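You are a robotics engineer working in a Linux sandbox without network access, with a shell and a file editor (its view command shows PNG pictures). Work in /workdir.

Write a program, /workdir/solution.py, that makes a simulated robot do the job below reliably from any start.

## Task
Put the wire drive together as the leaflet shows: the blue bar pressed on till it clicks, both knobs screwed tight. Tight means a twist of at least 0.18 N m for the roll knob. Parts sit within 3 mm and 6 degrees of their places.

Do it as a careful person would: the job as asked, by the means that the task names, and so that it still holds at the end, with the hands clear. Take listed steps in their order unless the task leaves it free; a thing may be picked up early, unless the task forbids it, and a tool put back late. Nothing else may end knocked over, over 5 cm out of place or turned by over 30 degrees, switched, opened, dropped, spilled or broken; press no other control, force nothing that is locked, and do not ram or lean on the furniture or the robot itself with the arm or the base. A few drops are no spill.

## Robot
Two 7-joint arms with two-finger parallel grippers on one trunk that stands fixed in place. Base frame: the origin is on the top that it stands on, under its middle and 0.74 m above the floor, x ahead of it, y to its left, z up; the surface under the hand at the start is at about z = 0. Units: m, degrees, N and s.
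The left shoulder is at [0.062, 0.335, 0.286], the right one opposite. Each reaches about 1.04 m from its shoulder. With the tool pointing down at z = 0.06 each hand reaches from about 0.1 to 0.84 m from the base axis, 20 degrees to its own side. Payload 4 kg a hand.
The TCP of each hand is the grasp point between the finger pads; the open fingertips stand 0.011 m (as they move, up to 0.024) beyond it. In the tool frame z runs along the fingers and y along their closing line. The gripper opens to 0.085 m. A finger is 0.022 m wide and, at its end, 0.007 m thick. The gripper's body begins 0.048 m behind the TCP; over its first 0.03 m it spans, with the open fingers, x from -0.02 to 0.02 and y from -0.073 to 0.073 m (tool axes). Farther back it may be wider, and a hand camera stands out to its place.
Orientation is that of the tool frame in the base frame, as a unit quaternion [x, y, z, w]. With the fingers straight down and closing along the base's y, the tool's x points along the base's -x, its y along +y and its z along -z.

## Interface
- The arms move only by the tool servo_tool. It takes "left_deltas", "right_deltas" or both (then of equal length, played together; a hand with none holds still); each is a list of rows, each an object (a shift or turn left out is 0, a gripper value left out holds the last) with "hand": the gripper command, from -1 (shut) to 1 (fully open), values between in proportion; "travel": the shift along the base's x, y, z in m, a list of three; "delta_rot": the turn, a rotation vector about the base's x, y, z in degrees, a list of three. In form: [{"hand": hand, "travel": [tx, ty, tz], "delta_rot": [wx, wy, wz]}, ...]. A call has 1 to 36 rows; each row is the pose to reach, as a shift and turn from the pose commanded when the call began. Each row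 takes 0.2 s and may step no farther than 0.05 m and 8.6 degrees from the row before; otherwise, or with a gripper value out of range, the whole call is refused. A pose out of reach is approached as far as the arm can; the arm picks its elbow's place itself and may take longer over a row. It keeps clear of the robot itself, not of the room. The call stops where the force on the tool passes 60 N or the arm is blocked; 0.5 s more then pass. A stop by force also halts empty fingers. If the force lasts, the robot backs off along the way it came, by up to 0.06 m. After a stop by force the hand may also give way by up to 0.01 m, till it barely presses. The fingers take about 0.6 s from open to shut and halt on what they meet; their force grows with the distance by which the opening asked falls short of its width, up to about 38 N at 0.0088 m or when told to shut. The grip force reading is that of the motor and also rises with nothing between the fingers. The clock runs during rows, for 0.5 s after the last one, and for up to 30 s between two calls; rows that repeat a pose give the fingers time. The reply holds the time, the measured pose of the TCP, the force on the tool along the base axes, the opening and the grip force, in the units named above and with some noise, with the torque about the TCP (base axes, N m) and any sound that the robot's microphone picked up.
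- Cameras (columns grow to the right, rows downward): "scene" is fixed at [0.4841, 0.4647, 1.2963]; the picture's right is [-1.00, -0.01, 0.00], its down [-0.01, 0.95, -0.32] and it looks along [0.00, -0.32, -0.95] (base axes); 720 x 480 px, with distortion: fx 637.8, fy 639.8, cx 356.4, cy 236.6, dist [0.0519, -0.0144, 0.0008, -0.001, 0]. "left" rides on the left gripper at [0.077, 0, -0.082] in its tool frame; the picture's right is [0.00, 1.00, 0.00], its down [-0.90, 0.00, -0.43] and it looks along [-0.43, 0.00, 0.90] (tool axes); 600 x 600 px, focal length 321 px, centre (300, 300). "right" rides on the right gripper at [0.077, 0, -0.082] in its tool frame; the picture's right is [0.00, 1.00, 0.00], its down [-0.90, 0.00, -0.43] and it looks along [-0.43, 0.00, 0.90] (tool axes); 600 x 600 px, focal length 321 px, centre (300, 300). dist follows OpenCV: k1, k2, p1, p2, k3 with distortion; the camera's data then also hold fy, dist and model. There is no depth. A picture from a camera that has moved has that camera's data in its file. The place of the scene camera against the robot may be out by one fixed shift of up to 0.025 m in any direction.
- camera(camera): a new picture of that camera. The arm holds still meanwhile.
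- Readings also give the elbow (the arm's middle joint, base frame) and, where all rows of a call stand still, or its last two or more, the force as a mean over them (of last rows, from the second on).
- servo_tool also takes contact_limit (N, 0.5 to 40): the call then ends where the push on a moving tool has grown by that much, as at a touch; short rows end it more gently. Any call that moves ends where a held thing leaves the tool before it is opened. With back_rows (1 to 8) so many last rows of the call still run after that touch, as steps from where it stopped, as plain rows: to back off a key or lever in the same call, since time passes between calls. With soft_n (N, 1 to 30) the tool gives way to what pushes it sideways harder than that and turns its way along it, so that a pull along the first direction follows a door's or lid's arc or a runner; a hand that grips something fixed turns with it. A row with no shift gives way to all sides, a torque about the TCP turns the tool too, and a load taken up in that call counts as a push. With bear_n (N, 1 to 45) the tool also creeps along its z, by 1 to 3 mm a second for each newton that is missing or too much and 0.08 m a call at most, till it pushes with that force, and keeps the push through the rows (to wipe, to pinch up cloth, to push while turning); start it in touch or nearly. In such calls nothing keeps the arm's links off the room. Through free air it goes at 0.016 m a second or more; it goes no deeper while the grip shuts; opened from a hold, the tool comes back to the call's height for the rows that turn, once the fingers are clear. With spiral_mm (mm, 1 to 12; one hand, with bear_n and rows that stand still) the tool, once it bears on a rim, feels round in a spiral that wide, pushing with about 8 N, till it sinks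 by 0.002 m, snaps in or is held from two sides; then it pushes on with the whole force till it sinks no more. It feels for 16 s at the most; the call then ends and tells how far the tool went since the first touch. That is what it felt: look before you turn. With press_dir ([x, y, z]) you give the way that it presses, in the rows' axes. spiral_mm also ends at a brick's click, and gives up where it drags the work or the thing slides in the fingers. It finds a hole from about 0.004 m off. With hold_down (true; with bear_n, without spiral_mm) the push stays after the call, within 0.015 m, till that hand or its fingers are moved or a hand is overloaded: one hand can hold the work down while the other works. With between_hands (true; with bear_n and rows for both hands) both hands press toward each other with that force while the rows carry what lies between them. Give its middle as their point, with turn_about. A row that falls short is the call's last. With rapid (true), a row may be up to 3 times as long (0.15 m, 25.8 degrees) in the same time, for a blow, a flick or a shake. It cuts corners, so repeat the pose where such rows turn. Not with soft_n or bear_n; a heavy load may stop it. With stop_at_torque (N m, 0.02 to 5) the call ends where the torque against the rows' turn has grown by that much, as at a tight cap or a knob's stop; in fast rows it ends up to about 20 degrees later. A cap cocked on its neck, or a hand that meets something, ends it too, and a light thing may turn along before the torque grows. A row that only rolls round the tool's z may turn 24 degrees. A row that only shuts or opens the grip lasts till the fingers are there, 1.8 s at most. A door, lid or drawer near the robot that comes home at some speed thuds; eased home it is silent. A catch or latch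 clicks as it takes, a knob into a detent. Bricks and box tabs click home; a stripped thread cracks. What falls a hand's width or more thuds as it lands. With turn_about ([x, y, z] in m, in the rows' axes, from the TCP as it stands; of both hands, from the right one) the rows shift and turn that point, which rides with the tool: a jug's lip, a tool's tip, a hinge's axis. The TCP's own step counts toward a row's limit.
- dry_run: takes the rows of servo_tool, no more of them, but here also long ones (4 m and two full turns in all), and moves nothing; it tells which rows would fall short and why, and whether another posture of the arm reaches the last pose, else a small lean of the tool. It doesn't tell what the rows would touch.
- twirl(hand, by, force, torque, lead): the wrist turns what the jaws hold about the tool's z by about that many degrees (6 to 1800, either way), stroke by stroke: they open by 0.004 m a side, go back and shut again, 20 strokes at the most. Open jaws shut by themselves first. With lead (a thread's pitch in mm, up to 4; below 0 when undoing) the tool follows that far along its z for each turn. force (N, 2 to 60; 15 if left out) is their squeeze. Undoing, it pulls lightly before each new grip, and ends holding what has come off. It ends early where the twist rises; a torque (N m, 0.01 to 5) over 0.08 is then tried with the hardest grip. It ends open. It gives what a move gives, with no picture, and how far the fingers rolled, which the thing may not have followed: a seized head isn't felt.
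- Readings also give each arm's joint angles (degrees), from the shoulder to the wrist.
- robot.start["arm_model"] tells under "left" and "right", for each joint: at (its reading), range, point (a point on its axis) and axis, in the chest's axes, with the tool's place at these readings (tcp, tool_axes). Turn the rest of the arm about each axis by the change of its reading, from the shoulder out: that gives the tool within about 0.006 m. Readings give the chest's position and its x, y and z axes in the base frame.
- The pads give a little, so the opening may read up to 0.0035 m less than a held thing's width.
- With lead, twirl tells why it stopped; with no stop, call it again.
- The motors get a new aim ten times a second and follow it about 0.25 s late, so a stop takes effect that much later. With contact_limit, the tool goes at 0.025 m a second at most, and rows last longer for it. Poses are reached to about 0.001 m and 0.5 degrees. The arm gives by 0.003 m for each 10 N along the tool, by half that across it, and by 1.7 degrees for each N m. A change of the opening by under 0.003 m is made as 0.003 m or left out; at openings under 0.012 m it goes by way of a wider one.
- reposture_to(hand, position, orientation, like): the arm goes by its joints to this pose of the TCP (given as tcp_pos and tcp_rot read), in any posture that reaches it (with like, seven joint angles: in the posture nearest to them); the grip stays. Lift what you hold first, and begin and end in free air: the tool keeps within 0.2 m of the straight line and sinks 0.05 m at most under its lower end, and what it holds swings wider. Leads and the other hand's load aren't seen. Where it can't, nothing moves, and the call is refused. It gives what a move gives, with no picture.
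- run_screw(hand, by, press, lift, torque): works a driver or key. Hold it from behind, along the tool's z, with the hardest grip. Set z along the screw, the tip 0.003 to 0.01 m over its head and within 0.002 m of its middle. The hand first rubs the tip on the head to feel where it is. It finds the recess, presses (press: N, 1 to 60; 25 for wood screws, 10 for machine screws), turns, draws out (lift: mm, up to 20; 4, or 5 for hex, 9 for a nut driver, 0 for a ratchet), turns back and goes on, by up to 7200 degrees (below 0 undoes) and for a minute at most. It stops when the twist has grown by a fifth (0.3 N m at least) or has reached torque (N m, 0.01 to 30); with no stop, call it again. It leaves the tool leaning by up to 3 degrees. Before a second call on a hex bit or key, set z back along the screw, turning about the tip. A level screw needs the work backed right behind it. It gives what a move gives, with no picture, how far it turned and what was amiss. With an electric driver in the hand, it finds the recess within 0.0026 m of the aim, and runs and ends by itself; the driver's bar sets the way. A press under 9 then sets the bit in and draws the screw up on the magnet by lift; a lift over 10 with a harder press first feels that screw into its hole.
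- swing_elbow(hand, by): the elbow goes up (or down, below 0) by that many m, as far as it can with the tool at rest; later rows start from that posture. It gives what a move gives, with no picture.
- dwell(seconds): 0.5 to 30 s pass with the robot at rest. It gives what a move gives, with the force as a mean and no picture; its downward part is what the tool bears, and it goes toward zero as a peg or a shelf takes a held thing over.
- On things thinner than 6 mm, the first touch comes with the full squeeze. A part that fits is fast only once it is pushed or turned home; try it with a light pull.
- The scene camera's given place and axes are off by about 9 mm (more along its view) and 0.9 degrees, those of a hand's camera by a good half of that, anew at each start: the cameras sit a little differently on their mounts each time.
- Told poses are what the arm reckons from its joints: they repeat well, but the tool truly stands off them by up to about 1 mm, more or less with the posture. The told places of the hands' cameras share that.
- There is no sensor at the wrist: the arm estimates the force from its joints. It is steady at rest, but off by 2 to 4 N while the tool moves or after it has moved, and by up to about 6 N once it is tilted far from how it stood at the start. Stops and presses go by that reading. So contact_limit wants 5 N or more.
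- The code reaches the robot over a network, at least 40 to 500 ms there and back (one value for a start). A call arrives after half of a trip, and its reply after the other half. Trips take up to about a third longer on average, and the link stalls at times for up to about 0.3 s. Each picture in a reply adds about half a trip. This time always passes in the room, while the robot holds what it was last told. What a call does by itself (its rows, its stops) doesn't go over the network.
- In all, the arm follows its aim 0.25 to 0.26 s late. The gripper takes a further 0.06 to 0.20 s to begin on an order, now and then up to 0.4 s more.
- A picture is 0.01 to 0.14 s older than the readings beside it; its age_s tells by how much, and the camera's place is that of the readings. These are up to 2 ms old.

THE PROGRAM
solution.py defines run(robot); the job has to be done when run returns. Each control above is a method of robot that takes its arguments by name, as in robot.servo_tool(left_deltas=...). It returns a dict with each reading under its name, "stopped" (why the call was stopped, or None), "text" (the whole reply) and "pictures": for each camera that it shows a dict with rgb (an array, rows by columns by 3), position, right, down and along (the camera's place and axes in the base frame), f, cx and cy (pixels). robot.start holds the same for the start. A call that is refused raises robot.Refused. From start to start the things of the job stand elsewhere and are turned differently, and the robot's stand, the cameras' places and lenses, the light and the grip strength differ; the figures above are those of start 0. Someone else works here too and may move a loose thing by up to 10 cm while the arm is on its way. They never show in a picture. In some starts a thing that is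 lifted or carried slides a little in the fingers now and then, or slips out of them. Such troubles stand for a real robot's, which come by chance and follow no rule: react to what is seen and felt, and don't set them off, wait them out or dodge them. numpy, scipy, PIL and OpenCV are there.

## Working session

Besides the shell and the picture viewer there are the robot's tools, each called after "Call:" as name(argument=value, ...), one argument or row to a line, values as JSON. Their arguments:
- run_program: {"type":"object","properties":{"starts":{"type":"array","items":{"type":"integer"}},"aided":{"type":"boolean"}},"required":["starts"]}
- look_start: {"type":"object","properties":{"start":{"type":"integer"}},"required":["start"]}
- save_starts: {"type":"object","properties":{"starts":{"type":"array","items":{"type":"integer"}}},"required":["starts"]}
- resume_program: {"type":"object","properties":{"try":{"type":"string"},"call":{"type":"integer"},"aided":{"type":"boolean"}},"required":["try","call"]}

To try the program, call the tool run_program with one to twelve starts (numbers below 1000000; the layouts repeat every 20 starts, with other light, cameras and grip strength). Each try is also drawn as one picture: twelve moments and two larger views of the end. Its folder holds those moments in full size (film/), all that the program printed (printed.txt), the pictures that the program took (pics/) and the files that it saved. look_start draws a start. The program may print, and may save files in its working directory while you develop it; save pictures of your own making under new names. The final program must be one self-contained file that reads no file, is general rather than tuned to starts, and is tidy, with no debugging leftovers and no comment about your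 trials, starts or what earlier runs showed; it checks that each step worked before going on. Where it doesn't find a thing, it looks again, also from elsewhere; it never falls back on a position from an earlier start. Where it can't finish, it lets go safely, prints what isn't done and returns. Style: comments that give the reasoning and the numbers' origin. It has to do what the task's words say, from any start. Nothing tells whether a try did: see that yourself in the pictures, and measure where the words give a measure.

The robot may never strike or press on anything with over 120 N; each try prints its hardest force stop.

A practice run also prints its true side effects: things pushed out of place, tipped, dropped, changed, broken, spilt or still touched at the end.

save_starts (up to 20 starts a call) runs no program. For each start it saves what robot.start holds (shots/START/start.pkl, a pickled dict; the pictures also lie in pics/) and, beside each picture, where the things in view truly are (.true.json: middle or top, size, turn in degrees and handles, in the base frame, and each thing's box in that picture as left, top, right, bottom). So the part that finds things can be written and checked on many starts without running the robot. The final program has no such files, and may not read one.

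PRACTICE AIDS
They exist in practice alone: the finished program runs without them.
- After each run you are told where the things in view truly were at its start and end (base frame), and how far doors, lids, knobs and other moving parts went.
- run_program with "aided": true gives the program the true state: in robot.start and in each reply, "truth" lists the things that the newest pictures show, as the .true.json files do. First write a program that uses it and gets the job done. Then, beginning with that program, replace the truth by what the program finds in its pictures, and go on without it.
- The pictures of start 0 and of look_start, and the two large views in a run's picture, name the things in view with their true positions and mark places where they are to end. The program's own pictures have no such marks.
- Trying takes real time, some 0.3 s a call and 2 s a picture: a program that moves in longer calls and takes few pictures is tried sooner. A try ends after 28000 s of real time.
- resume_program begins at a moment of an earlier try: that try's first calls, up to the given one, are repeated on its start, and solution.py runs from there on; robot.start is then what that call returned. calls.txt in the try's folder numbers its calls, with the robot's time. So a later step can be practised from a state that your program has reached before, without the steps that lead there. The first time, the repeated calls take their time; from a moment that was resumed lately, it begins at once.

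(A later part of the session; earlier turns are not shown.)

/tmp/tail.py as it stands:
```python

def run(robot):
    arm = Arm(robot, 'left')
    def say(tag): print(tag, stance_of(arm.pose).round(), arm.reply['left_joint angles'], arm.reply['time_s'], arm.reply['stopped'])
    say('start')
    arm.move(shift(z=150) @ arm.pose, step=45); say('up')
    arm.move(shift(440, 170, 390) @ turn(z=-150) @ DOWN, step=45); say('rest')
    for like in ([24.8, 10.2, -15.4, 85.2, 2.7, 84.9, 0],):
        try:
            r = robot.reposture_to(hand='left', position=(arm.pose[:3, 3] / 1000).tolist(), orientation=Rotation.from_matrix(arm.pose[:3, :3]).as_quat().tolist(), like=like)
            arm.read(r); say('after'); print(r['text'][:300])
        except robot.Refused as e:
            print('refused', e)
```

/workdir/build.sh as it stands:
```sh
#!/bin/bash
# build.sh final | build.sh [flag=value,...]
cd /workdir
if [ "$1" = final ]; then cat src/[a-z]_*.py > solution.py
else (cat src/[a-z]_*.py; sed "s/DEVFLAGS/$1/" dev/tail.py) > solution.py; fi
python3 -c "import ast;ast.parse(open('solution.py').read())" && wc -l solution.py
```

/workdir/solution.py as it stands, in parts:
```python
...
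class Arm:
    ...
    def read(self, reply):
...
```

```bash
cd /workdir && cat src/e_job.py
```

```text
# ---------------------------------------------------------------------------- the job

PITCH = 1.25   # of the studs' M8 thread
KNOB_WIDTH = KNOB.pinches[0].width
TIGHT = 0.18   # N m, as the task asks
ALOFT = 390.0  # at this height the fingers pass 100 mm over the leaflet


class Job:
    def __init__(self, robot):
        self.arms = [Arm(robot, side) for side in ('left', 'right')]
        self.arm, self.bench, self.planner, self.load = self.arms[0], None, None, None
        self.bare = []  # close pictures of the housing before anything was put on it
        self.vain_searches = 0
        self.is_guide_in_doubt = False

    def do(self):
        self.set_up()
        for kind in KINDS:
            self.is_guide_in_doubt |= kind is BAR  # the last chance to get at it
            for seat in kind.seats:
                self.install(kind, self.bench.housing @ seat)
        self.mind_guide()

    def wanted(self, kind):
        """How many parts of a kind are still to be fitted."""
        return len(kind.seats) - sum(part.kind is kind for part in (self.bench.fitted if self.bench else []))

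    # -- getting to know the table

    def set_up(self):
        """Find the leaflet and the housing, choose the working hand, and calibrate its camera."""
        views, leaflet, length = self.survey()
        self.arm, spare = sorted(self.arms, key=lambda arm: apply(inv(leaflet), arm.shoulder)[1])
        # The spare hand swings out round its shoulder, which leaves its wrist's roll as it is.
        swing = turn(z=20 * spare.outward - spare.heading(spare.pose))
        spare.move(shift(*spare.shoulder) @ swing @ shift(*-spare.shoulder) @ spare.pose, step=45)
        for guess in find_housing(views, leaflet_solids(leaflet, length)):
            self.bench = Bench(guess, leaflet, length)
            self.planner = Planner(self.arm, self.bench)
            # Errors of the camera's seat show between views from different sides and heights.
            round_views = self.circle(apply(guess, 60 * UP), (220, 90, 90, 90, 90, 220))
            if len(round_views) < 3:
                continue
            self.arm.offset, close_ups, sightings = told_offset(round_views), [], []
            for view in round_views:
                sighting, borne_out = housing_in(view, guess)
                if borne_out > 0.55:
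                    close_ups.append(view)
                    sightings.append(sighting)
            if len(close_ups) < 3:
                continue
            mount, housing, supports = calibrate(close_ups, sightings)
            if np.median(supports) > 0.7:
                self.arm.mount = mount
                views = [view for view in views if view.arm is self.arm] + close_ups
                self.bench.place(housing, trace_leaflet(views, leaflet), LEAFLET_LENGTH)
                flanks = [view for corner in ((80, 60), (-80, 60), (-80, -90), (80, -90))
                          for view in self.picture_from(self.planner.flank_views(*corner))]
                self.bare = [view for view in close_ups if view.tool[2, 3] < 200] + flanks
                for view in views + flanks:
                    self.bench.update(view)
                return
        raise Unfinished('the housing was not found')

    def survey(self):
        """Pictures from both hands, and the leaflet's pose and length."""
        views = []
        for arm in self.arms:
            arm.move(shift(*arm.pose[:2, 3], ALOFT) @ DOWN, step=45)
            arm.grip(FULLY_OPEN)
        for arm in self.arms:  # with the elbow up, an arm moves as the planner expects
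            arm.move(shift(500, 170 * arm.outward, ALOFT) @ DOWN, step=45)
            arm.reposture()
        for stops in ([(580, 170), (440, 170), (300, 170)], [(360, 240), (500, 130), (230, 130)]):
            for arm in self.arms:
                for x, y in stops:
                    arm.move(shift(x, y * arm.outward, ALOFT) @ DOWN, step=45)
                    views.append(arm.look())
            leaflet = find_leaflet(views)
            if leaflet:
                return views, *leaflet
        raise Unfinished('the leaflet was not found, so the arm cannot keep clear of it')

    def circle(self, point, distances):
        """Pictures of a point from these heights over it, from sides as different as can be."""
        def sameness(tool):
            return -round(min([90] + [angle_between(tool[:3, 0], view.tool[:3, 0]) for view in views
                                      if apart(tool, view.tool) < 20]) / 30)

        views = []
        for distance in distances:
            views += self.picture_from(self.planner.vantages(point, [distance], rank=sameness))
        return views

    # -- moving about

    def travel(self, goal, *onward):
        """Go to a pose by a clear route from which the arm can go onward; tells whether there was one."""
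        if self.arm.is_flipped and not self.load:
            aloft = itertools.chain(self.planner.vantages(np.array([500, 170 * self.arm.outward, 0]), [ALOFT]),
                                    [shift(z=ALOFT - self.arm.pose[2, 3]) @ self.arm.pose])
            if any(self.take_route(tool) for tool in aloft):
                self.arm.reposture()
        return self.take_route(goal, onward)

    def take_route(self, goal, onward=()):
        for route in itertools.islice(self.planner.routes(goal, self.load), 6):
            if self.arm.can_follow(going_on(route, onward)):
                if not self.arm.follow(route, 30 if self.load else 45):
                    self.check_load()
                    raise Setback('the arm was stopped on its way')
                return True
        return False

    def go(self, goal):
        if not self.travel(goal):
            raise Setback('there is no clear way')

    def rise(self, distance):
        self.arm.move(shift(z=distance) @ self.arm.pose, step=15)

    def picture_from(self, tools):
        """One picture from the first of these poses that the arm can get to, or none."""
        return [self.arm.look()] if any(self.travel(tool) for tool in itertools.islice(tools, 6)) else []

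    def look_at(self, part, distance):
        """The loose parts in a new picture of a part's place; none if it cannot be looked at."""
        tools = self.planner.vantages(part.pose[:3, 3], [distance, distance + 50], (0, 20, 40),
                                      lambda tool: -round(5 * self.planner.sight(tool, part)))
        return [seen for view in self.picture_from(tools) for seen in self.bench.update(view)]

    # -- taking a part

    def known(self, kind):
        return [part for part in self.bench.loose if part.kind is kind]

    def search_housing(self, kind):
        """Unless all loose parts of a kind have been seen well, look for one that fell on the housing."""
        if sum(part.trust > 0.6 for part in self.known(kind)) >= self.wanted(kind):
            return
        self.arm.grip(FULLY_OPEN)
        self.bench.add_perched(kind, self.bench.housing, [(view, changes(before, view)) for before in self.bare
                                                          for view in self.picture_from([before.tool])])

    def search_beside(self, kind, other):
        """Look from all sides for a part that leans on another loose one."""
        self.arm.grip(FULLY_OPEN)
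        views = self.circle(other.pose[:3, 3], [110] * 4)
        self.bench.add_perched(kind, shift(*other.pose[:2, 3]),
                               [(view, Tints(view, self.bench.fixtures()).free) for view in views])

    def find(self, kind, seat, holds):
        """The part of that kind to take next; searches the table if none is known."""
        self.bench.begin_search()
        while not self.known(kind) and len(self.bench.unseen):
            places = self.bench.unseen
            place = min(places, key=lambda at: norm(at - self.arm.pose[:3, 3]) + 2 * norm(at - seat[:3, 3]))
            self.bench.unseen = places[norm(places - place, axis=1) > 60]
            self.look_at(kind.standing_at(place), 200 - 40 * self.vain_searches)
        for other in list(self.bench.loose):
            if not self.known(kind):
                self.search_beside(kind, other)
        if not self.known(kind):
            self.vain_searches += 1
            raise (Setback if self.vain_searches < 3 else Unfinished)(f'no {kind.name} was found')
        known = sorted(self.known(kind), key=lambda part: (not part.is_perched, apart(part.pose, seat)))
        return next((part for part in known[:-1] if part.is_perched or self.planner.grasp(part, holds)), known[-1])

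    def confirm(self, part, seen):
        """The part as a close picture has just shown it; someone may have moved it."""
        if part in self.bench.loose:
            self.bench.loose.remove(part)
        same = [new for new in seen if new.kind is part.kind and apart(new.pose, part.pose) < 120]
        if not same:
            self.planner.tried.append(self.arm.pose)
            for other in [other for other in self.bench.loose if apart(other.pose, part.pose) < 60][:1]:
                self.search_beside(part.kind, other)
            raise Setback(f'the {part.kind.name} is not where it was')
        return min(same, key=lambda new: apart(new.pose, part.pose))

    def approach(self, part, holds):
        """Bring the open hand over a part, planning anew on what it sees; the grasp is None if there is no room."""
        looks = int(part.is_perched)  # such a part has just been seen from all sides
        for _ in range(8):
            grasp = self.planner.grasp(part, holds)
            stand_off = grasp and grasp.tool @ shift(z=-STAND_OFF)
            # Two grasps that are about as good could take turns without end, so three looks must do.
            is_in_view = grasp and not part.is_perched and looks < 3 and self.planner.sight(stand_off, part) > 0.8
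            if not looks and not is_in_view:
                part, looks = self.confirm(part, self.look_at(part, 90)), 1
                continue
            if grasp is None:
                return part, None
            self.arm.grip(grasp.width + grasp.gap)
            left = inv(self.arm.pose) @ stand_off
            if looks and norm(left[:3, 3]) < 15 and norm(turn_of(left)) < 25:
                return part, grasp
            if not self.travel(stand_off, grasp.tool):
                self.planner.tried.append(grasp.tool)
            elif is_in_view:
                part, looks = self.confirm(part, self.bench.update(self.arm.look())), looks + 1
            else:
                return part, grasp
        raise Setback(f'no way to take the {part.kind.name} was found')

    def take(self, part, grasp):
        """Close the fingers on a part, measure how it sits in them, and lift it off the table."""
        kind = part.kind
        self.arm.move(grasp.tool @ shift(z=-55), grasp.tool, step=5, contact_limit=10)
        # The arm gives by 3 mm for 10 N, so falling short tells of a lighter touch, too.
        arrived = not self.arm.reply['stopped'] and apart(self.arm.pose, grasp.tool) < 2.2
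        self.bench.loose.remove(part)
        self.planner.tried.append(grasp.tool)
        if arrived:
            self.arm.grip(0)
        if not arrived or not self.grips(grasp.width):
            self.arm.grip(grasp.width + grasp.gap)
            self.arm.move(grasp.tool @ shift(z=-STAND_OFF), step=15)
            raise Setback(f'the fingers missed the {kind.name}')
        # The pads centre the part and may turn it, but one on the table still stands on it.
        view = self.load_view(kind)
        centred = view.tool @ shift(y=-(inv(view.tool) @ part.pose)[1, 3]) @ inv(view.tool) @ part.pose
        if part.is_perched:
            pose, borne_out = fit_pose([view], kind, centred, (2, 1, 1, 1, 4, 1), axes=view.tool)
        else:
            spread = (2, 2, 0.2, 0, 0, 4 if kind is DRIVE and part.is_upright() else 0.5)
            pose, borne_out = fit_pose([view], kind, squared_up(view, kind, centred), spread)
        self.load = Load(kind, inv(view.tool) @ pose, self.arm.opening, borne_out)

    def sweep(self, part):
        """Slide a part out of a tight place with the shut fingertips, and see where it has got to."""
        self.arm.grip(0)
        for tool, way, is_on_top in itertools.islice(self.planner.sweeps(part), 6):
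            if self.travel(tool @ shift(z=-STAND_OFF), tool, shift(*way) @ tool):
                break
        else:
            raise Setback(f'there is no room to grip or slide the {part.kind.name}')
        self.planner.tried.append(tool)
        self.bench.loose.remove(part)
        self.arm.move(tool @ shift(z=-50), tool, step=4, contact_limit=6)
        if is_on_top:
            self.arm.move(self.arm.pose, shift(*way) @ self.arm.pose, step=4, bear_n=6, press_dir=[0, 0, -1])
        elif apart(self.arm.pose, tool) < 6:
            self.arm.move(shift(*way) @ self.arm.pose, step=4, contact_limit=10)
        self.arm.move(self.arm.pose @ shift(z=-STAND_OFF), step=15)
        self.look_at(Part(part.kind, shift(*way) @ part.pose), 120)
        self.search_housing(part.kind)

    def load_view(self, kind):
        """A picture of what is held. The camera looks between the fingers, so they count as out of the way."""
        view = self.arm.look()
        view.opening = FULLY_OPEN
        if kind in (GUIDE, BAR):  # their strong colours tell their edges from the grey ones of pads and housing
            view.rgb = 2 * view.rgb - 1.7 * view.rgb.mean(2, keepdims=True)
        return view

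    def grips(self, width):
        """The pads give, so the opening may read up to 3.5 mm less than the part is wide."""
        return -4 < self.arm.opening - width < 2

    def check_load(self):
        if self.load and (not self.grips(self.load.width) or 'left the' in str(self.arm.reply['stopped'])):
            name, self.load = self.load.kind.name, None
            raise Setback(f'the {name} slipped out')

    def measure_load(self):
        """Check that the part is still in the fingers, and find how far it has slid there."""
        self.check_load()
        kind, view = self.load.kind, self.load_view(self.load.kind)
        others = [solid for part in self.bench.fitted for solid in part.solids()]
        expected, pivot, fits = view.tool @ self.load.pose, view.tool @ shift(*self.load.pose[:3, 3]), []
        # Between flat pads a part can only slide along them and turn about their closing line. Its
        # weight draws it straight down, so any other move must be borne out clearly better.
        for doubt, slides in ((0, [(0, z, 0) for z in np.arange(-1, 10, 0.5)]),
                              (0.2, itertools.product(range(-6, 7), range(-8, 9), range(-16, 17, 4)))):
            slid = best_pose([view], kind, [pivot @ shift(x, 0, z) @ turn(y=pitch) @ inv(pivot) @ expected
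                                            for x, z, pitch in slides], others)
            pose, borne_out = fit_pose([view], kind, slid, (0.5, 0.5, 1, 0.5, 1, 0.5), others, view.tool)
            fits.append((borne_out - doubt, pose))
        borne_out, pose = max(fits, key=lambda fit: fit[0])
        if borne_out < 0.5 * self.load.support:
            raise Setback(f'the {kind.name} sits awry in the fingers')
        self.load = self.load._replace(pose=inv(view.tool) @ pose)

    def let_go(self, gap):
        self.arm.grip(self.load.width + gap)
        self.load = None

    def set_down(self, holds=None):
        """Put the load on a free spot of the table or, if the arm gets to none, right where it is."""
        places = itertools.chain(*(itertools.islice(self.planner.resting_places(self.load, wish), 12)
                                   for wish in (holds, None)))
        try:
            any(self.travel(shift(z=45) @ tool, tool, tool @ shift(z=-STAND_OFF)) for tool in places)
        except Setback:
            if not self.load:
                raise
        self.check_load()
        tool = self.load.kind.resting(self.arm.pose @ self.load.pose) @ inv(self.load.pose)
        self.arm.move(shift(z=-1) @ tool, step=3, contact_limit=6)
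        self.check_load()
        self.bench.loose.append(released(self.load, tool))
        self.let_go(PICK_GAP)
        self.arm.move(self.arm.pose @ shift(z=-STAND_OFF), step=15)
        self.bench.update(self.arm.look())

    # -- putting a part in its place

    def home(self, seat, near):
        """The tool's pose that has the load on its seat, by the least turn from a given pose."""
        period, twist = self.load.kind.period, yaw_of(inv(seat) @ near @ self.load.pose)
        return seat @ turn(z=period * round(twist / period) if period else twist) @ inv(self.load.pose)

    def insert(self, seat, home):
        """Carry the load over its seat and lower it; if it catches, feel for the way in."""
        kind = self.load.kind
        # It hovers so high that it clears the pins even if it has slid down in the fingers.
        hover = shift(z=PIN_TOP + 12 - (seat[2, 3] - kind.height / 2))
        self.go(hover @ self.home(seat, home))
        for attempt in range(3):
            self.measure_load()
            home = self.home(seat, home)
            if lean_of(home) > 12 or clearance(home, self.load.width, NARROW_GAP, self.bench.obstacles()) < 0.3:
                raise Setback(f'the {kind.name} has slid too far in the fingers')
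            self.arm.move(shift(z=-3) @ hover @ home, shift(z=kind.entry + 3) @ home, step=3, contact_limit=8)
            self.check_load()
            self.arm.move(shift(z=kind.drop) @ home, step=2, contact_limit=8)
            # Once it is half way in it is caught, and finds the rest better without the fingers.
            caught = home[2, 3] + max((kind.entry + kind.drop) / 2, kind.drop + 2)
            if attempt and self.arm.pose[2, 3] > caught:
                self.arm.bear(8, spiral_mm=3)
            self.check_load()
            if self.arm.pose[2, 3] < caught:
                return
            self.arm.move(hover @ home, step=8)
        raise Setback(f'the {kind.name} does not go into its place')

    def bring(self, kind, seat):
        """Fetch a part, by way of better spots if need be, to its seat; tells whether it needs no more."""
        for _ in range(8):
            if kind not in (GUIDE, KNOB) and not any(part.is_perched for part in self.bench.loose):
                self.mind_guide()
            holds = self.planner.holds(kind, seat)
            if not holds:
                raise Unfinished(f'there is no room for the fingers at the place of the {kind.name}')
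            part, grasp = self.approach(self.find(kind, seat, holds), holds)
            if grasp is None:
                self.sweep(part)
                continue
            self.take(part, grasp)
            if grasp.home is None:
                self.set_down(holds)
                continue
            self.insert(seat, grasp.home)
            if kind is KNOB:
                self.load = None
                return self.run_down(seat)
            self.let_go(NARROW_GAP)
            self.rise(50)
            return kind is not BAR
        raise Setback(f'the {kind.name} could not be stood within reach')

    def upright_tool(self, point):
        """The tool pointing down at a point, in its present yaw."""
        return pose_of(np.r_[point, 0, 0, self.arm.stance()[5]])

    def height_over(self, kind, seat):
        """How far over its seat the part stands; None if it is not there or sits awry.

        One picture cannot tell a millimetre of height from the part's play, so three are taken.
        """
        views = self.circle(seat[:3, 3], [70] * 3)
        if not views:
            raise Setback(f'the place of the {kind.name} cannot be looked at')
        others = [solid for part in self.bench.fitted if part.pose is not seat for solid in part.solids()]
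        others += placed(HOUSING.solids, self.bench.housing, -0.5)
        pose = best_pose(views, kind, [shift(z=z) @ seat for z in np.arange(-1, kind.entry + 3, 0.5)], others)
        pose, borne_out = fit_pose(views, kind, pose, (0.7, 0.7, 3, 2, 2, 3), others)
        off = inv(seat) @ pose
        if borne_out < 0.68 or norm(off[:2, 3]) > 2 or angle_between(off[:3, 2], UP) > 5:
            return None
        return off[2, 3]

    def press(self, kind, seat, height):
        """Press a part's top with the fingertips, the bar ever harder; tells whether it clicked."""
        opening = 14 if kind in (DRIVE, PRESSURE) else 0  # astride the stud or pin
        self.arm.grip(opening)
        tool = self.upright_tool(seat[:3, 3] + (kind.height / 2 + fingertip(opening)) * UP)
        self.go(shift(z=height + 12) @ tool)
        clicks = self.arm.clicks
        self.arm.move(tool, step=2, contact_limit=6)
        for force in (30, 38, 45) if kind is BAR else (10,):  # push fits take up to 30 N
            if self.arm.clicks == clicks:
                self.arm.bear(force)
        self.arm.move(shift(z=40) @ tool, step=15)
        return self.arm.clicks > clicks

    def screw(self, seat, height):
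        """Take hold of a knob that stands on its stud, and run it down; tells whether it is tight."""
        self.arm.grip(KNOB_WIDTH + PICK_GAP)
        tool = self.upright_tool(seat[:3, 3] + (height + KNOB.tips + fingertip(KNOB_WIDTH)) * UP)
        self.go(shift(z=25) @ tool)
        if not self.arm.move(tool, step=4, contact_limit=8):
            raise Setback('the fingers met something beside the knob')
        return self.run_down(seat)

    def run_down(self, seat):
        """Twirl the knob till the twist rises, then tighten it; tells whether it is tight."""
        home = seat[2, 3] + KNOB.tips + fingertip(KNOB_WIDTH)
        tight = False
        for _ in range(5):  # a call ends after a minute, some 2.5 of the 6 turns
            # The fingertips circle over the bar, so they follow no more than a turn past home.
            turns = (self.arm.pose[2, 3] - home) / PITCH + 1
            if turns < 0.3:
                break
            self.arm.twirl(by=float(min(360 * turns, 1800)), force=15, torque=0.25, lead=PITCH)
            if self.arm.reply['stopped']:
                tight = 'twist' in self.arm.reply['stopped'] and self.tighten(np.r_[seat[:2, 3], home + 0.5])
                break
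        self.rise(50)
        return tight

    def tighten(self, point):
        """Turn the knob on with the hardest grip till the pads slip on it; tells whether it is tight.

        They slip at about 0.3 N m, which does the thread no harm. One reading of the torque is
        good to 0.1 N m only, so many are averaged, and set against those with open fingers.
        """
        def twists(count):
            readings = []
            for _ in range(count):
                self.arm.move(self.arm.pose @ turn(z=6), stop_at_torque=0.7)
                readings.append(self.arm.twist)
            return readings

        start = np.r_[point, 0, 0, self.arm.heading(self.arm.pose) + 180 + 75]
        self.arm.follow([self.arm.stance(), np.r_[point + 3 * UP, start[3:]], start], 3)
        idle = twists(9)
        self.arm.grip(0)
        gripping = twists(15)[3:]
        self.arm.grip(KNOB_WIDTH + PICK_GAP)
        return np.mean(gripping) - np.mean(idle) > TIGHT

    def install(self, kind, seat, height=None):
        """Bring one part to its seat and fasten it, going on each time from what pictures show.

        `height` is given for a part that already stands in its place, so far over its seat.
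        """
        fast, presses, trouble = kind not in (BAR, KNOB), 0, 'it does not stay in its place'
        for attempt in itertools.count():
            if fast and height is not None and height < 1.5:
                break
            if attempt == 15:
                raise Unfinished(f'the {kind.name} could not be fitted: {trouble}')
            try:
                if height is None or presses == 2:  # what two presses do not seat is taken off again
                    if attempt or not self.known(kind):
                        self.search_housing(kind)
                    presses = 0
                    fast = self.bring(kind, seat)
                elif kind is KNOB:
                    fast = self.screw(seat, max(height, 0))
                else:
                    presses += 1
                    fast = self.press(kind, seat, height) or fast
                height = self.height_over(kind, seat)
            except Setback as setback:
                self.is_guide_in_doubt |= kind is not GUIDE
                height, trouble = self.recover(kind, seat), setback
        self.bench.fitted.append(Part(kind, seat))
        self.planner.tried.clear()

    def mind_guide(self):
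        """The guide only stands in a shallow socket, so after a mishap it is checked and put right."""
        if self.is_guide_in_doubt:
            guide = next(part for part in self.bench.fitted if part.kind is GUIDE)
            height = self.height_over(GUIDE, guide.pose)
            self.is_guide_in_doubt = False
            self.bench.fitted.remove(guide)
            self.install(GUIDE, guide.pose, height)

    def recover(self, kind, seat):
        """Get clear, put down what is held, and see where things are; returns the part's height over its seat."""
        where = self.arm.pose[:3, 3]
        with contextlib.suppress(Setback):
            if self.arm.pose[2, 3] < 130 and norm(where[:2] - self.bench.housing[:2, 3]) < 80:
                self.rise(50)
            if self.load:
                self.set_down()
            elif norm(where[:2] - seat[:2, 3]) < 40:
                return self.height_over(kind, seat)
            else:
                self.look_at(kind.standing_at(where), 150)
        return None

    def withdraw(self):
        """Put down whatever is still held, and lift the hand clear."""
        with contextlib.suppress(Setback):
            if self.load:
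                self.set_down()
        with contextlib.suppress(Setback):
            if self.planner:
                self.travel(self.upright_tool(np.r_[self.arm.pose[:2, 3], 250]))


def run(robot):
    job = Job(robot)
    try:
        job.do()
    except (Unfinished, Setback) as reason:
        print(f'Stopped: {reason}. Not done:', ', '.join(kind.name for kind in KINDS if job.wanted(kind)))
    job.withdraw()
```

```bash
cd /workdir && ./build.sh final && awk 'length>120{print FILENAME": "FNR": "length}' solution.py; python3 -m pyflakes solution.py 2>&1 | head; python3 - <<'E'
import ast,re,collections
src=open('solution.py').read()
t=ast.parse(src)
names=[]
for n in ast.walk(t):
    if isinstance(n,(ast.FunctionDef,ast.ClassDef)): names.append(n.name)
for n in t.body:
    if isinstance(n,ast.Assign):
        for x in n.targets:
            for y in ast.walk(x):
                if isinstance(y,ast.Name): names.append(y.id)
for nme in set(names):
    if len(re.findall(r'\b'+re.escape(nme)+r'\b',src))<2: print('unused',nme)
E
grep -n -i -E "open\(|truth|debug|trial|start [0-9]|pickle" solution.py; cp solution.py /tmp/final_a.py
```

```text
2079 solution.py
python3.13: No module named pyflakes
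```

Call:
run_program(
  starts=[700,701,703,704,705,706,708,709,710,712,714,717],
)

```text
start 700: the program ran to its end; ended at 1058 s after 401 calls; force stops 0; side effects: none; picture: runs/034_start700/film.png
truly, at the start (base frame, m): drive roll middle [0.586, -0.111, 0.006], turned 59.0 degrees; pressure roll middle [0.393, 0.044, 0.006], turned -6.0 degrees; drive roll middle [0.267, 0.137, 0.006], turned 83.0 degrees; pressure roll middle [0.36, 0.1, 0.006], turned -108.0 degrees; wire guide middle [0.643, -0.129, 0.013], turned -128.0 degrees; roll knob middle [0.705, -0.105, 0.016], turned -89.0 degrees; roll knob middle [0.291, 0.031, 0.016], turned -168.0 degrees; keeper bar middle [0.38, -0.04, 0.008], turned 81.0 degrees; leaflet middle [0.592, -0.31, 0.133], turned 173.0 degrees
truly, at the end (base frame, m): drive roll middle [0.564, 0.019, 0.067], turned 88.0 degrees; pressure roll middle [0.564, -0.016, 0.067], turned -137.0 degrees; drive roll middle [0.496, 0.019, 0.067], turned 89.0 degrees; pressure roll middle [0.496, -0.016, 0.067], turned 114.0 degrees; wire guide middle [0.53, 0.0, 0.071], turned 0.0 degrees; roll knob middle [0.564, 0.019, 0.088], turned 164.0 degrees; roll knob middle [0.496, 0.019, 0.088], turned 64.0 degrees; keeper bar middle [0.53, -0.016, 0.082], turned 0.0 degrees; leaflet middle [0.592, -0.31, 0.133], turned 173.0 degrees

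start 701: the program ran to its end; ended at 1147 s after 366 calls; force stops 0; side effects: none; picture: runs/034_start701/film.png
truly, at the start (base frame, m): drive roll middle [0.693, -0.054, 0.006], turned -162.0 degrees; pressure roll middle [0.35, -0.093, 0.006], turned 158.0 degrees; drive roll middle [0.278, -0.075, 0.006], turned 16.0 degrees; pressure roll middle [0.485, 0.152, 0.006], turned -42.0 degrees; wire guide middle [0.792, -0.008, 0.013], turned 88.0 degrees; roll knob middle [0.701, 0.027, 0.016], turned -88.0 degrees; roll knob middle [0.461, -0.063, 0.016], turned 86.0 degrees; leaflet middle [0.611, -0.256, 0.133], turned 171.0 degrees
truly, at the end (base frame, m): drive roll middle [0.564, 0.069, 0.067], turned 88.0 degrees; pressure roll middle [0.496, 0.035, 0.067], turned 44.0 degrees; drive roll middle [0.496, 0.069, 0.067], turned -93.0 degrees; pressure roll middle [0.564, 0.034, 0.067], turned 166.0 degrees; wire guide middle [0.53, 0.05, 0.071], turned 0.0 degrees; roll knob middle [0.496, 0.069, 0.088], turned 42.0 degrees; roll knob middle [0.564, 0.069, 0.088], turned 87.0 degrees; keeper bar middle [0.53, 0.034, 0.082], turned 180.0 degrees; leaflet middle [0.611, -0.256, 0.133], turned 171.0 degrees

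start 703: the program ran to its end; ended at 1560 s after 690 calls; force stops 0; side effects: none; picture: runs/034_start703/film.png
truly, at the start (base frame, m): drive roll middle [0.769, -0.016, 0.006], turned -126.0 degrees; pressure roll middle [0.388, -0.121, 0.006], turned -38.0 degrees; drive roll middle [0.418, -0.057, 0.006], turned -139.0 degrees; pressure roll middle [0.665, -0.004, 0.006], turned -24.0 degrees; wire guide middle [0.618, 0.169, 0.013], turned 60.0 degrees; roll knob middle [0.708, 0.087, 0.016], turned 16.0 degrees; roll knob middle [0.54, -0.109, 0.016], turned 33.0 degrees; keeper bar middle [0.268, 0.137, 0.008], turned -10.0 degrees; leaflet middle [0.536, -0.309, 0.133], turned 172.0 degrees
truly, at the end (base frame, m): drive roll middle [0.496, 0.019, 0.067], turned 88.0 degrees; pressure roll middle [0.496, -0.016, 0.067], turned 173.0 degrees; drive roll middle [0.564, 0.019, 0.067], turned -91.0 degrees; pressure roll middle [0.564, -0.016, 0.067], turned -166.0 degrees; wire guide middle [0.53, 0.0, 0.071], turned -1.0 degrees; roll knob middle [0.496, 0.019, 0.088], turned -101.0 degrees; roll knob middle [0.564, 0.019, 0.088], turned -163.0 degrees; keeper bar middle [0.53, -0.016, 0.082], turned 0.0 degrees; leaflet middle [0.536, -0.309, 0.133], turned 172.0 degrees

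start 704: the program ran to its end; ended at 1019 s after 336 calls; force stops 0; side effects: none; picture: runs/034_start704/film.png
truly, at the start (base frame, m): drive roll middle [0.239, 0.116, 0.006], turned -47.0 degrees; pressure roll middle [0.38, -0.053, 0.006], turned -76.0 degrees; drive roll middle [0.492, -0.076, 0.006], turned -14.0 degrees; pressure roll middle [0.153, -0.104, 0.006], turned -166.0 degrees; wire guide middle [0.316, 0.049, 0.013], turned -52.0 degrees; roll knob middle [0.071, 0.095, 0.016], turned 103.0 degrees; roll knob middle [0.358, -0.152, 0.016], turned 146.0 degrees; keeper bar middle [0.382, -0.333, 0.008], turned -2.0 degrees; leaflet middle [0.491, 0.166, 0.133], turned -46.0 degrees
truly, at the end (base frame, m): drive roll middle [0.224, -0.039, 0.067], turned 43.0 degrees; pressure roll middle [0.297, -0.063, 0.067], turned -8.0 degrees; drive roll middle [0.272, -0.087, 0.067], turned 43.0 degrees; pressure roll middle [0.249, -0.015, 0.067], turned 161.0 degrees; wire guide middle [0.261, -0.049, 0.071], turned -46.0 degrees; roll knob middle [0.272, -0.087, 0.088], turned -179.0 degrees; roll knob middle [0.224, -0.039, 0.088], turned -35.0 degrees; keeper bar middle [0.273, -0.039, 0.082], turned 135.0 degrees; leaflet middle [0.491, 0.166, 0.133], turned -46.0 degrees

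start 705: the program ran to its end; ended at 1045 s after 369 calls; force stops 0; side effects: none; picture: runs/034_start705/film.png
truly, at the start (base frame, m): drive roll middle [0.234, 0.148, 0.006], turned 132.0 degrees; pressure roll middle [0.082, 0.028, 0.006], turned -144.0 degrees; drive roll middle [0.416, -0.18, 0.006], turned 154.0 degrees; pressure roll middle [0.185, -0.099, 0.006], turned -76.0 degrees; wire guide middle [0.319, 0.063, 0.013], turned 173.0 degrees; roll knob middle [0.151, -0.144, 0.016], turned -150.0 degrees; roll knob middle [0.396, -0.098, 0.016], turned -38.0 degrees; keeper bar middle [0.289, -0.314, 0.008], turned -92.0 degrees; leaflet middle [0.492, 0.155, 0.133], turned -47.0 degrees
truly, at the end (base frame, m): drive roll middle [0.224, -0.039, 0.067], turned 134.0 degrees; pressure roll middle [0.297, -0.063, 0.067], turned -107.0 degrees; drive roll middle [0.272, -0.087, 0.067], turned -136.0 degrees; pressure roll middle [0.248, -0.014, 0.067], turned -76.0 degrees; wire guide middle [0.261, -0.049, 0.071], turned -45.0 degrees; roll knob middle [0.224, -0.039, 0.088], turned 50.0 degrees; roll knob middle [0.272, -0.087, 0.088], turned 108.0 degrees; keeper bar middle [0.273, -0.039, 0.082], turned -45.0 degrees; leaflet middle [0.492, 0.155, 0.133], turned -47.0 degrees

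start 706: the program ran to its end; ended at 1248 s after 404 calls; force stops 0; side effects: none; picture: runs/034_start706/film.png
truly, at the start (base frame, m): drive roll middle [0.655, 0.116, 0.006], turned 1.0 degrees; pressure roll middle [0.57, -0.118, 0.006], turned 176.0 degrees; drive roll middle [0.262, -0.059, 0.006], turned 129.0 degrees; pressure roll middle [0.454, 0.159, 0.006], turned -44.0 degrees; wire guide middle [0.619, -0.114, 0.013], turned 63.0 degrees; roll knob middle [0.566, 0.124, 0.016], turned 12.0 degrees; roll knob middle [0.516, -0.163, 0.016], turned 156.0 degrees; keeper bar middle [0.393, -0.113, 0.008], turned 99.0 degrees; leaflet middle [0.444, -0.315, 0.133], turned 177.0 degrees
truly, at the end (base frame, m): drive roll middle [0.564, 0.019, 0.067], turned -2.0 degrees; pressure roll middle [0.564, -0.016, 0.067], turned 45.0 degrees; drive roll middle [0.496, 0.019, 0.067], turned -2.0 degrees; pressure roll middle [0.496, -0.016, 0.067], turned -75.0 degrees; wire guide middle [0.53, 0.0, 0.071], turned 179.0 degrees; roll knob middle [0.564, 0.019, 0.088], turned -44.0 degrees; roll knob middle [0.496, 0.019, 0.088], turned -139.0 degrees; keeper bar middle [0.53, -0.016, 0.082], turned -180.0 degrees; leaflet middle [0.444, -0.315, 0.133], turned 177.0 degrees

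start 708: the program ran to its end; ended at 1078 s after 391 calls; force stops 0; side effects: none; picture: runs/034_start708/film.png
truly, at the start (base frame, m): drive roll middle [0.414, 0.049, 0.006], turned 150.0 degrees; pressure roll middle [0.735, -0.027, 0.006], turned -14.0 degrees; drive roll middle [0.342, 0.146, 0.006], turned -76.0 degrees; pressure roll middle [0.226, 0.132, 0.006], turned 12.0 degrees; wire guide middle [0.685, -0.044, 0.013], turned 154.0 degrees; roll knob middle [0.72, 0.079, 0.016], turned -143.0 degrees; roll knob middle [0.264, -0.075, 0.016], turned 54.0 degrees; keeper bar middle [0.358, -0.046, 0.008], turned -164.0 degrees; leaflet middle [0.527, -0.265, 0.133], turned -180.0 degrees
truly, at the end (base frame, m): drive roll middle [0.564, 0.019, 0.067], turned 179.0 degrees; pressure roll middle [0.564, -0.015, 0.067], turned -120.0 degrees; drive roll middle [0.496, 0.019, 0.067], turned 178.0 degrees; pressure roll middle [0.496, -0.016, 0.067], turned -93.0 degrees; wire guide middle [0.53, 0.0, 0.071], turned -180.0 degrees; roll knob middle [0.564, 0.019, 0.088], turned 11.0 degrees; roll knob middle [0.496, 0.019, 0.088], turned 37.0 degrees; keeper bar middle [0.53, -0.016, 0.082], turned 0.0 degrees; leaflet middle [0.527, -0.265, 0.133], turned -180.0 degrees

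start 709: the program ran to its end; ended at 1111 s after 413 calls; force stops 0; side effects: none; picture: runs/034_start709/film.png
truly, at the start (base frame, m): drive roll middle [0.693, 0.01, 0.006], turned 75.0 degrees; pressure roll middle [0.572, -0.1, 0.006], turned 59.0 degrees; drive roll middle [0.372, 0.192, 0.006], turned -68.0 degrees; pressure roll middle [0.429, -0.136, 0.006], turned -72.0 degrees; wire guide middle [0.562, -0.157, 0.013], turned 127.0 degrees; roll knob middle [0.876, -0.02, 0.016], turned 102.0 degrees; roll knob middle [0.328, 0.032, 0.016], turned -150.0 degrees; keeper bar middle [0.206, -0.007, 0.008], turned -24.0 degrees; leaflet middle [0.446, -0.308, 0.133], turned 173.0 degrees
truly, at the end (base frame, m): drive roll middle [0.564, 0.019, 0.067], turned 89.0 degrees; pressure roll middle [0.564, -0.015, 0.067], turned -74.0 degrees; drive roll middle [0.496, 0.019, 0.067], turned 179.0 degrees; pressure roll middle [0.496, -0.015, 0.067], turned 163.0 degrees; wire guide middle [0.53, 0.0, 0.071], turned 179.0 degrees; roll knob middle [0.496, 0.019, 0.088], turned 55.0 degrees; roll knob middle [0.564, 0.019, 0.088], turned -150.0 degrees; keeper bar middle [0.53, -0.015, 0.082], turned 0.0 degrees; leaflet middle [0.446, -0.308, 0.133], turned 173.0 degrees

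start 710: the program ran to its end; ended at 1159 s after 410 calls; force stops 0; side effects: none; picture: runs/034_start710/film.png
truly, at the start (base frame, m): drive roll middle [0.764, 0.059, 0.006], turned -21.0 degrees; pressure roll middle [0.748, 0.253, 0.006], turned 37.0 degrees; drive roll middle [0.513, 0.145, 0.006], turned 155.0 degrees; pressure roll middle [0.44, 0.133, 0.006], turned 131.0 degrees; wire guide middle [0.716, 0.166, 0.013], turned -98.0 degrees; roll knob middle [0.731, -0.022, 0.016], turned -95.0 degrees; roll knob middle [0.672, -0.059, 0.016], turned 138.0 degrees; keeper bar middle [0.25, 0.03, 0.008], turned -68.0 degrees; leaflet middle [0.565, -0.221, 0.133], turned -173.0 degrees
truly, at the end (base frame, m): drive roll middle [0.546, 0.069, 0.067], turned 179.0 degrees; pressure roll middle [0.546, 0.035, 0.067], turned -136.0 degrees; drive roll middle [0.614, 0.069, 0.067], turned -3.0 degrees; pressure roll middle [0.614, 0.034, 0.067], turned -18.0 degrees; wire guide middle [0.58, 0.05, 0.071], turned 0.0 degrees; roll knob middle [0.546, 0.069, 0.088], turned -126.0 degrees; roll knob middle [0.614, 0.069, 0.088], turned -127.0 degrees; keeper bar middle [0.58, 0.034, 0.082], turned 0.0 degrees; leaflet middle [0.565, -0.221, 0.133], turned -173.0 degrees

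start 712: the program ran to its end; ended at 1064 s after 402 calls; force stops 0; side effects: none; picture: runs/034_start712/film.png
truly, at the start (base frame, m): drive roll middle [0.667, -0.066, 0.006], turned -155.0 degrees; pressure roll middle [0.738, -0.049, 0.006], turned -52.0 degrees; drive roll middle [0.32, 0.085, 0.006], turned 102.0 degrees; pressure roll middle [0.448, 0.096, 0.006], turned 26.0 degrees; wire guide middle [0.692, 0.032, 0.013], turned 40.0 degrees; roll knob middle [0.738, -0.216, 0.016], turned 150.0 degrees; roll knob middle [0.369, -0.039, 0.016], turned -54.0 degrees; keeper bar middle [0.226, 0.121, 0.008], turned -89.0 degrees; leaflet middle [0.465, -0.267, 0.133], turned 176.0 degrees
truly, at the end (base frame, m): drive roll middle [0.496, 0.019, 0.067], turned 89.0 degrees; pressure roll middle [0.496, -0.015, 0.067], turned -97.0 degrees; drive roll middle [0.564, 0.019, 0.067], turned 89.0 degrees; pressure roll middle [0.564, -0.015, 0.067], turned -117.0 degrees; wire guide middle [0.53, 0.0, 0.071], turned -1.0 degrees; roll knob middle [0.496, 0.019, 0.088], turned 144.0 degrees; roll knob middle [0.564, 0.019, 0.088], turned -149.0 degrees; keeper bar middle [0.53, -0.016, 0.082], turned 0.0 degrees; leaflet middle [0.465, -0.267, 0.133], turned 176.0 degrees

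start 714: the program ran to its end; ended at 1007 s after 386 calls; force stops 0; side effects: none; picture: runs/034_start714/film.png
truly, at the start (base frame, m): drive roll middle [0.427, -0.066, 0.006], turned 90.0 degrees; pressure roll middle [0.391, 0.144, 0.006], turned 139.0 degrees; drive roll middle [0.341, -0.065, 0.006], turned -113.0 degrees; pressure roll middle [0.313, -0.141, 0.006], turned -167.0 degrees; wire guide middle [0.736, 0.025, 0.013], turned -152.0 degrees; roll knob middle [0.531, 0.103, 0.016], turned 167.0 degrees; roll knob middle [0.387, 0.069, 0.016], turned -148.0 degrees; keeper bar middle [0.604, -0.105, 0.008], turned 105.0 degrees; leaflet middle [0.628, -0.315, 0.133], turned -173.0 degrees
truly, at the end (base frame, m): drive roll middle [0.564, 0.019, 0.067], turned -1.0 degrees; pressure roll middle [0.496, -0.016, 0.067], turned 105.0 degrees; drive roll middle [0.496, 0.019, 0.067], turned 179.0 degrees; pressure roll middle [0.564, -0.016, 0.067], turned 75.0 degrees; wire guide middle [0.53, 0.0, 0.071], turned 179.0 degrees; roll knob middle [0.564, 0.019, 0.088], turned 99.0 degrees; roll knob middle [0.496, 0.019, 0.088], turned -20.0 degrees; keeper bar middle [0.53, -0.016, 0.082], turned 180.0 degrees; leaflet middle [0.628, -0.315, 0.133], turned -173.0 degrees

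start 717: the program ran to its end; ended at 1010 s after 376 calls; force stops 0; side effects: none; picture: runs/034_start717/film.png
truly, at the start (base frame, m): drive roll middle [0.718, 0.244, 0.006], turned 159.0 degrees; pressure roll middle [0.559, 0.105, 0.006], turned 66.0 degrees; drive roll middle [0.482, -0.075, 0.006], turned 86.0 degrees; pressure roll middle [0.222, -0.125, 0.006], turned -31.0 degrees; wire guide middle [0.606, -0.086, 0.013], turned 125.0 degrees; roll knob middle [0.695, -0.114, 0.016], turned 45.0 degrees; roll knob middle [0.423, -0.109, 0.016], turned 74.0 degrees; keeper bar middle [0.34, 0.037, 0.008], turned 161.0 degrees; leaflet middle [0.469, -0.299, 0.133], turned 178.0 degrees
truly, at the end (base frame, m): drive roll middle [0.546, 0.019, 0.067], turned -1.0 degrees; pressure roll middle [0.614, -0.016, 0.067], turned -86.0 degrees; drive roll middle [0.614, 0.019, 0.067], turned -2.0 degrees; pressure roll middle [0.546, -0.015, 0.067], turned -136.0 degrees; wire guide middle [0.58, 0.0, 0.071], turned 180.0 degrees; roll knob middle [0.614, 0.019, 0.088], turned -65.0 degrees; roll knob middle [0.546, 0.019, 0.088], turned 25.0 degrees; keeper bar middle [0.58, -0.016, 0.082], turned -180.0 degrees; leaflet middle [0.469, -0.299, 0.133], turned 178.0 degrees
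```

```bash
cd /workdir; for d in runs/034_*; do echo "$d printed: [$(cat $d/printed.txt | head -3)]"; done; ls runs/034_start703; head -20 runs/034_start703/calls.txt | cut -c1-250; grep -n -i -E "twirl|heard|left the|thud|snap|click" runs/034_start700/calls.txt | cut -c1-260 | head -30
```

```text
runs/034_start700 printed: []
runs/034_start701 printed: []
runs/034_start703 printed: []
runs/034_start704 printed: []
runs/034_start705 printed: []
runs/034_start706 printed: []
runs/034_start708 printed: []
runs/034_start709 printed: []
runs/034_start710 printed: []
runs/034_start712 printed: []
runs/034_start714 printed: []
runs/034_start717 printed: []
calls.txt
film
film.png
pics
printed.txt
solution.py
1 1.6 s servo_tool
2 2.9 s servo_tool
3 4.5 s servo_tool
4 7.7 s reposture_to
5 9.2 s servo_tool
6 11.9 s reposture_to
7 13.5 s servo_tool
8 13.7 s camera
9 15.7 s servo_tool
10 15.7 s camera
11 17.7 s servo_tool
12 17.8 s camera
13 19.5 s servo_tool
14 19.6 s camera
15 21.5 s servo_tool
16 21.6 s camera
17 23.6 s servo_tool
18 23.7 s camera
19 27.3 s servo_tool
20 32.4 s dry_run
309:309 623.1 s twirl
310:310 696.1 s twirl
311:311 746.6 s twirl
360:360 882.0 s twirl
361:361 953.9 s twirl
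362:362 1002.9 s twirl
```

View /workdir/runs/034_start703/film.png

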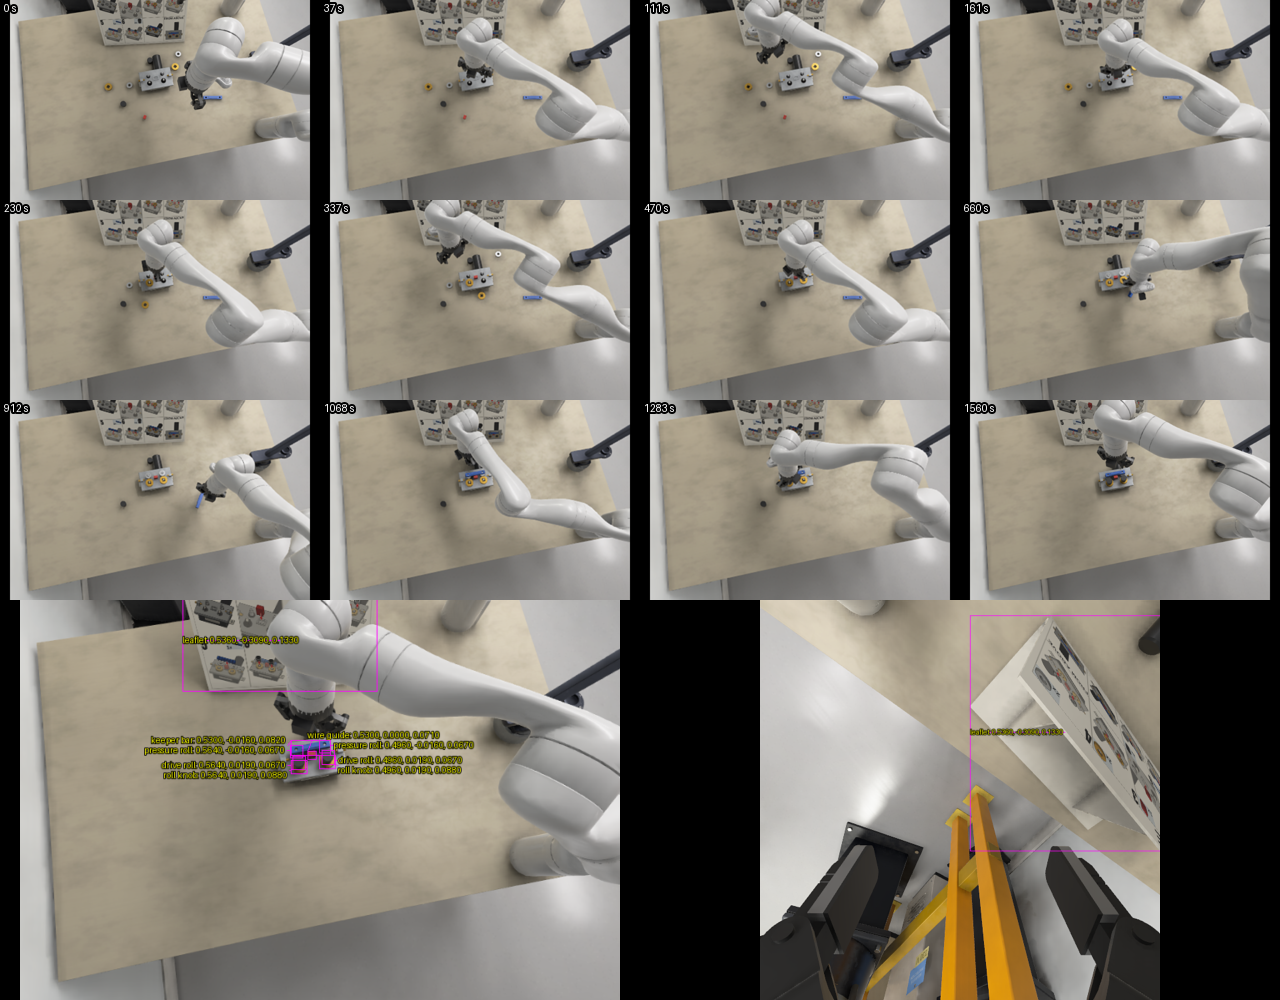

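```bash
cd /workdir && ls runs/034_start703/pics | head -8; ls runs/034_start703/pics/*.png | wc -l; cat runs/034_start703/pics/$(ls runs/034_start703/pics | grep json | sed -n 20p); cat dev/show.py | head -40; for d in runs/034_*; do echo $d $(ls $d/pics/*.png | wc -l); done
```

```text
000_left.json
000_left.png
000_right.json
000_right.png
000_scene.json
000_scene.png
010_left.json
010_left.png
173
{"position": [0.6162, 0.094, 0.184], "right": [-1.0, -0.0056, -0.0041], "down": [-0.0068, 0.9038, 0.4279], "along": [0.0013, 0.4279, -0.9038], "f": 320.8, "cx": 300.0, "cy": 300.0, "age_s": 0.019}exec(open('/workdir/dev/rv.py').read())
# show.py half sc cols run:n:x,y,z ...
T=[]; R={}; half,sc,cols=map(int,sys.argv[1:4])
for a in sys.argv[4:]:
    d,ns,pt=a.split(':'); r=R.setdefault(d,None) or Run(d); R[d]=r
    for n in map(int,ns.split(',')):
        n=min(k for k in r.files if k>=n); v=r.view(n); fix=r.bench().fixtures(); P=spot_parts(v,Tints(v,fix),fix)
        im=crop(v,[float(x) for x in pt.split(',')],half,sc,[(p.kind,p.pose) for p in P]); cv2.putText(im,f'{d} {n}',(3,14),0,.45,(0,255,255)); T.append(im)
mont(T,'/workdir/pics/t.png',cols)
runs/034_start700 95
runs/034_start701 83
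runs/034_start703 173
runs/034_start704 78
runs/034_start705 86
runs/034_start706 88
runs/034_start708 91
runs/034_start709 98
runs/034_start710 89
runs/034_start712 94
runs/034_start714 91
runs/034_start717 89
```

```bash
cd /workdir && cat > dev/sheet.py <<'E'
# sheet.py RUNDIR first last size cols  : contact sheet of the hand camera's pictures
import sys,glob,cv2,numpy as np,os
d,a,b,s,cols=sys.argv[1],*map(int,sys.argv[2:6])
calls={int(l.split()[0]):l.split()[1] for l in open(d+'/calls.txt')}
fs=sorted(f for f in glob.glob(d+'/pics/*.png'))
T=[]
for f in fs:
    n=int(os.path.basename(f).split('_')[0])
    if a<=n<=b:
        im=cv2.resize(cv2.imread(f),(s,s),interpolation=cv2.INTER_AREA); cv2.putText(im,str(n),(2,12),0,.42,(0,0,255),1); T.append(im)
while len(T)%cols: T.append(np.zeros_like(T[0]))
cv2.imwrite('pics/sheet.png',np.vstack([np.hstack(T[i:i+cols]) for i in range(0,len(T),cols)])); print(len(T))
E
ls runs/034_start703/pics/*.png | xargs -n1 basename | tr '\n' ' ' | sed 's/_left.png//g'; python3 dev/sheet.py runs/034_start703 250 620 150 12
```

```text
000 000_right.png 000_scene.png 010 012 014 017_right.png 019_right.png 021_right.png 027 030 034 038 043 047 050 054 059 062 066 073 079 084 088 091 099 103 106 111 114 118 126 129 132 137 140 146 149 152 156 160 164 170 173 177 181 184 188 192 196 199 203 207 211 214 217 221 225 228 231 234 237 241 244 251 255 258 261 264 268 275 278 281 285 289 294 297 300 304 308 311 315 323 326 329 332 335 338 343 346 352 355 358 363 366 369 373 376 379 384 387 397 400 403 406 410 418 422 425 428 431 434 437 446 449 458 461 464 467 470 473 476 486 489 492 495 498 501 504 507 510 513 517 520 523 526 529 532 535 545 548 554 560 563 569 576 579 582 585 592 595 599 608 611 614 618 621 626 630 634 637 676 679 682 685 688 691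 729 732 735 738 741 744 96
```

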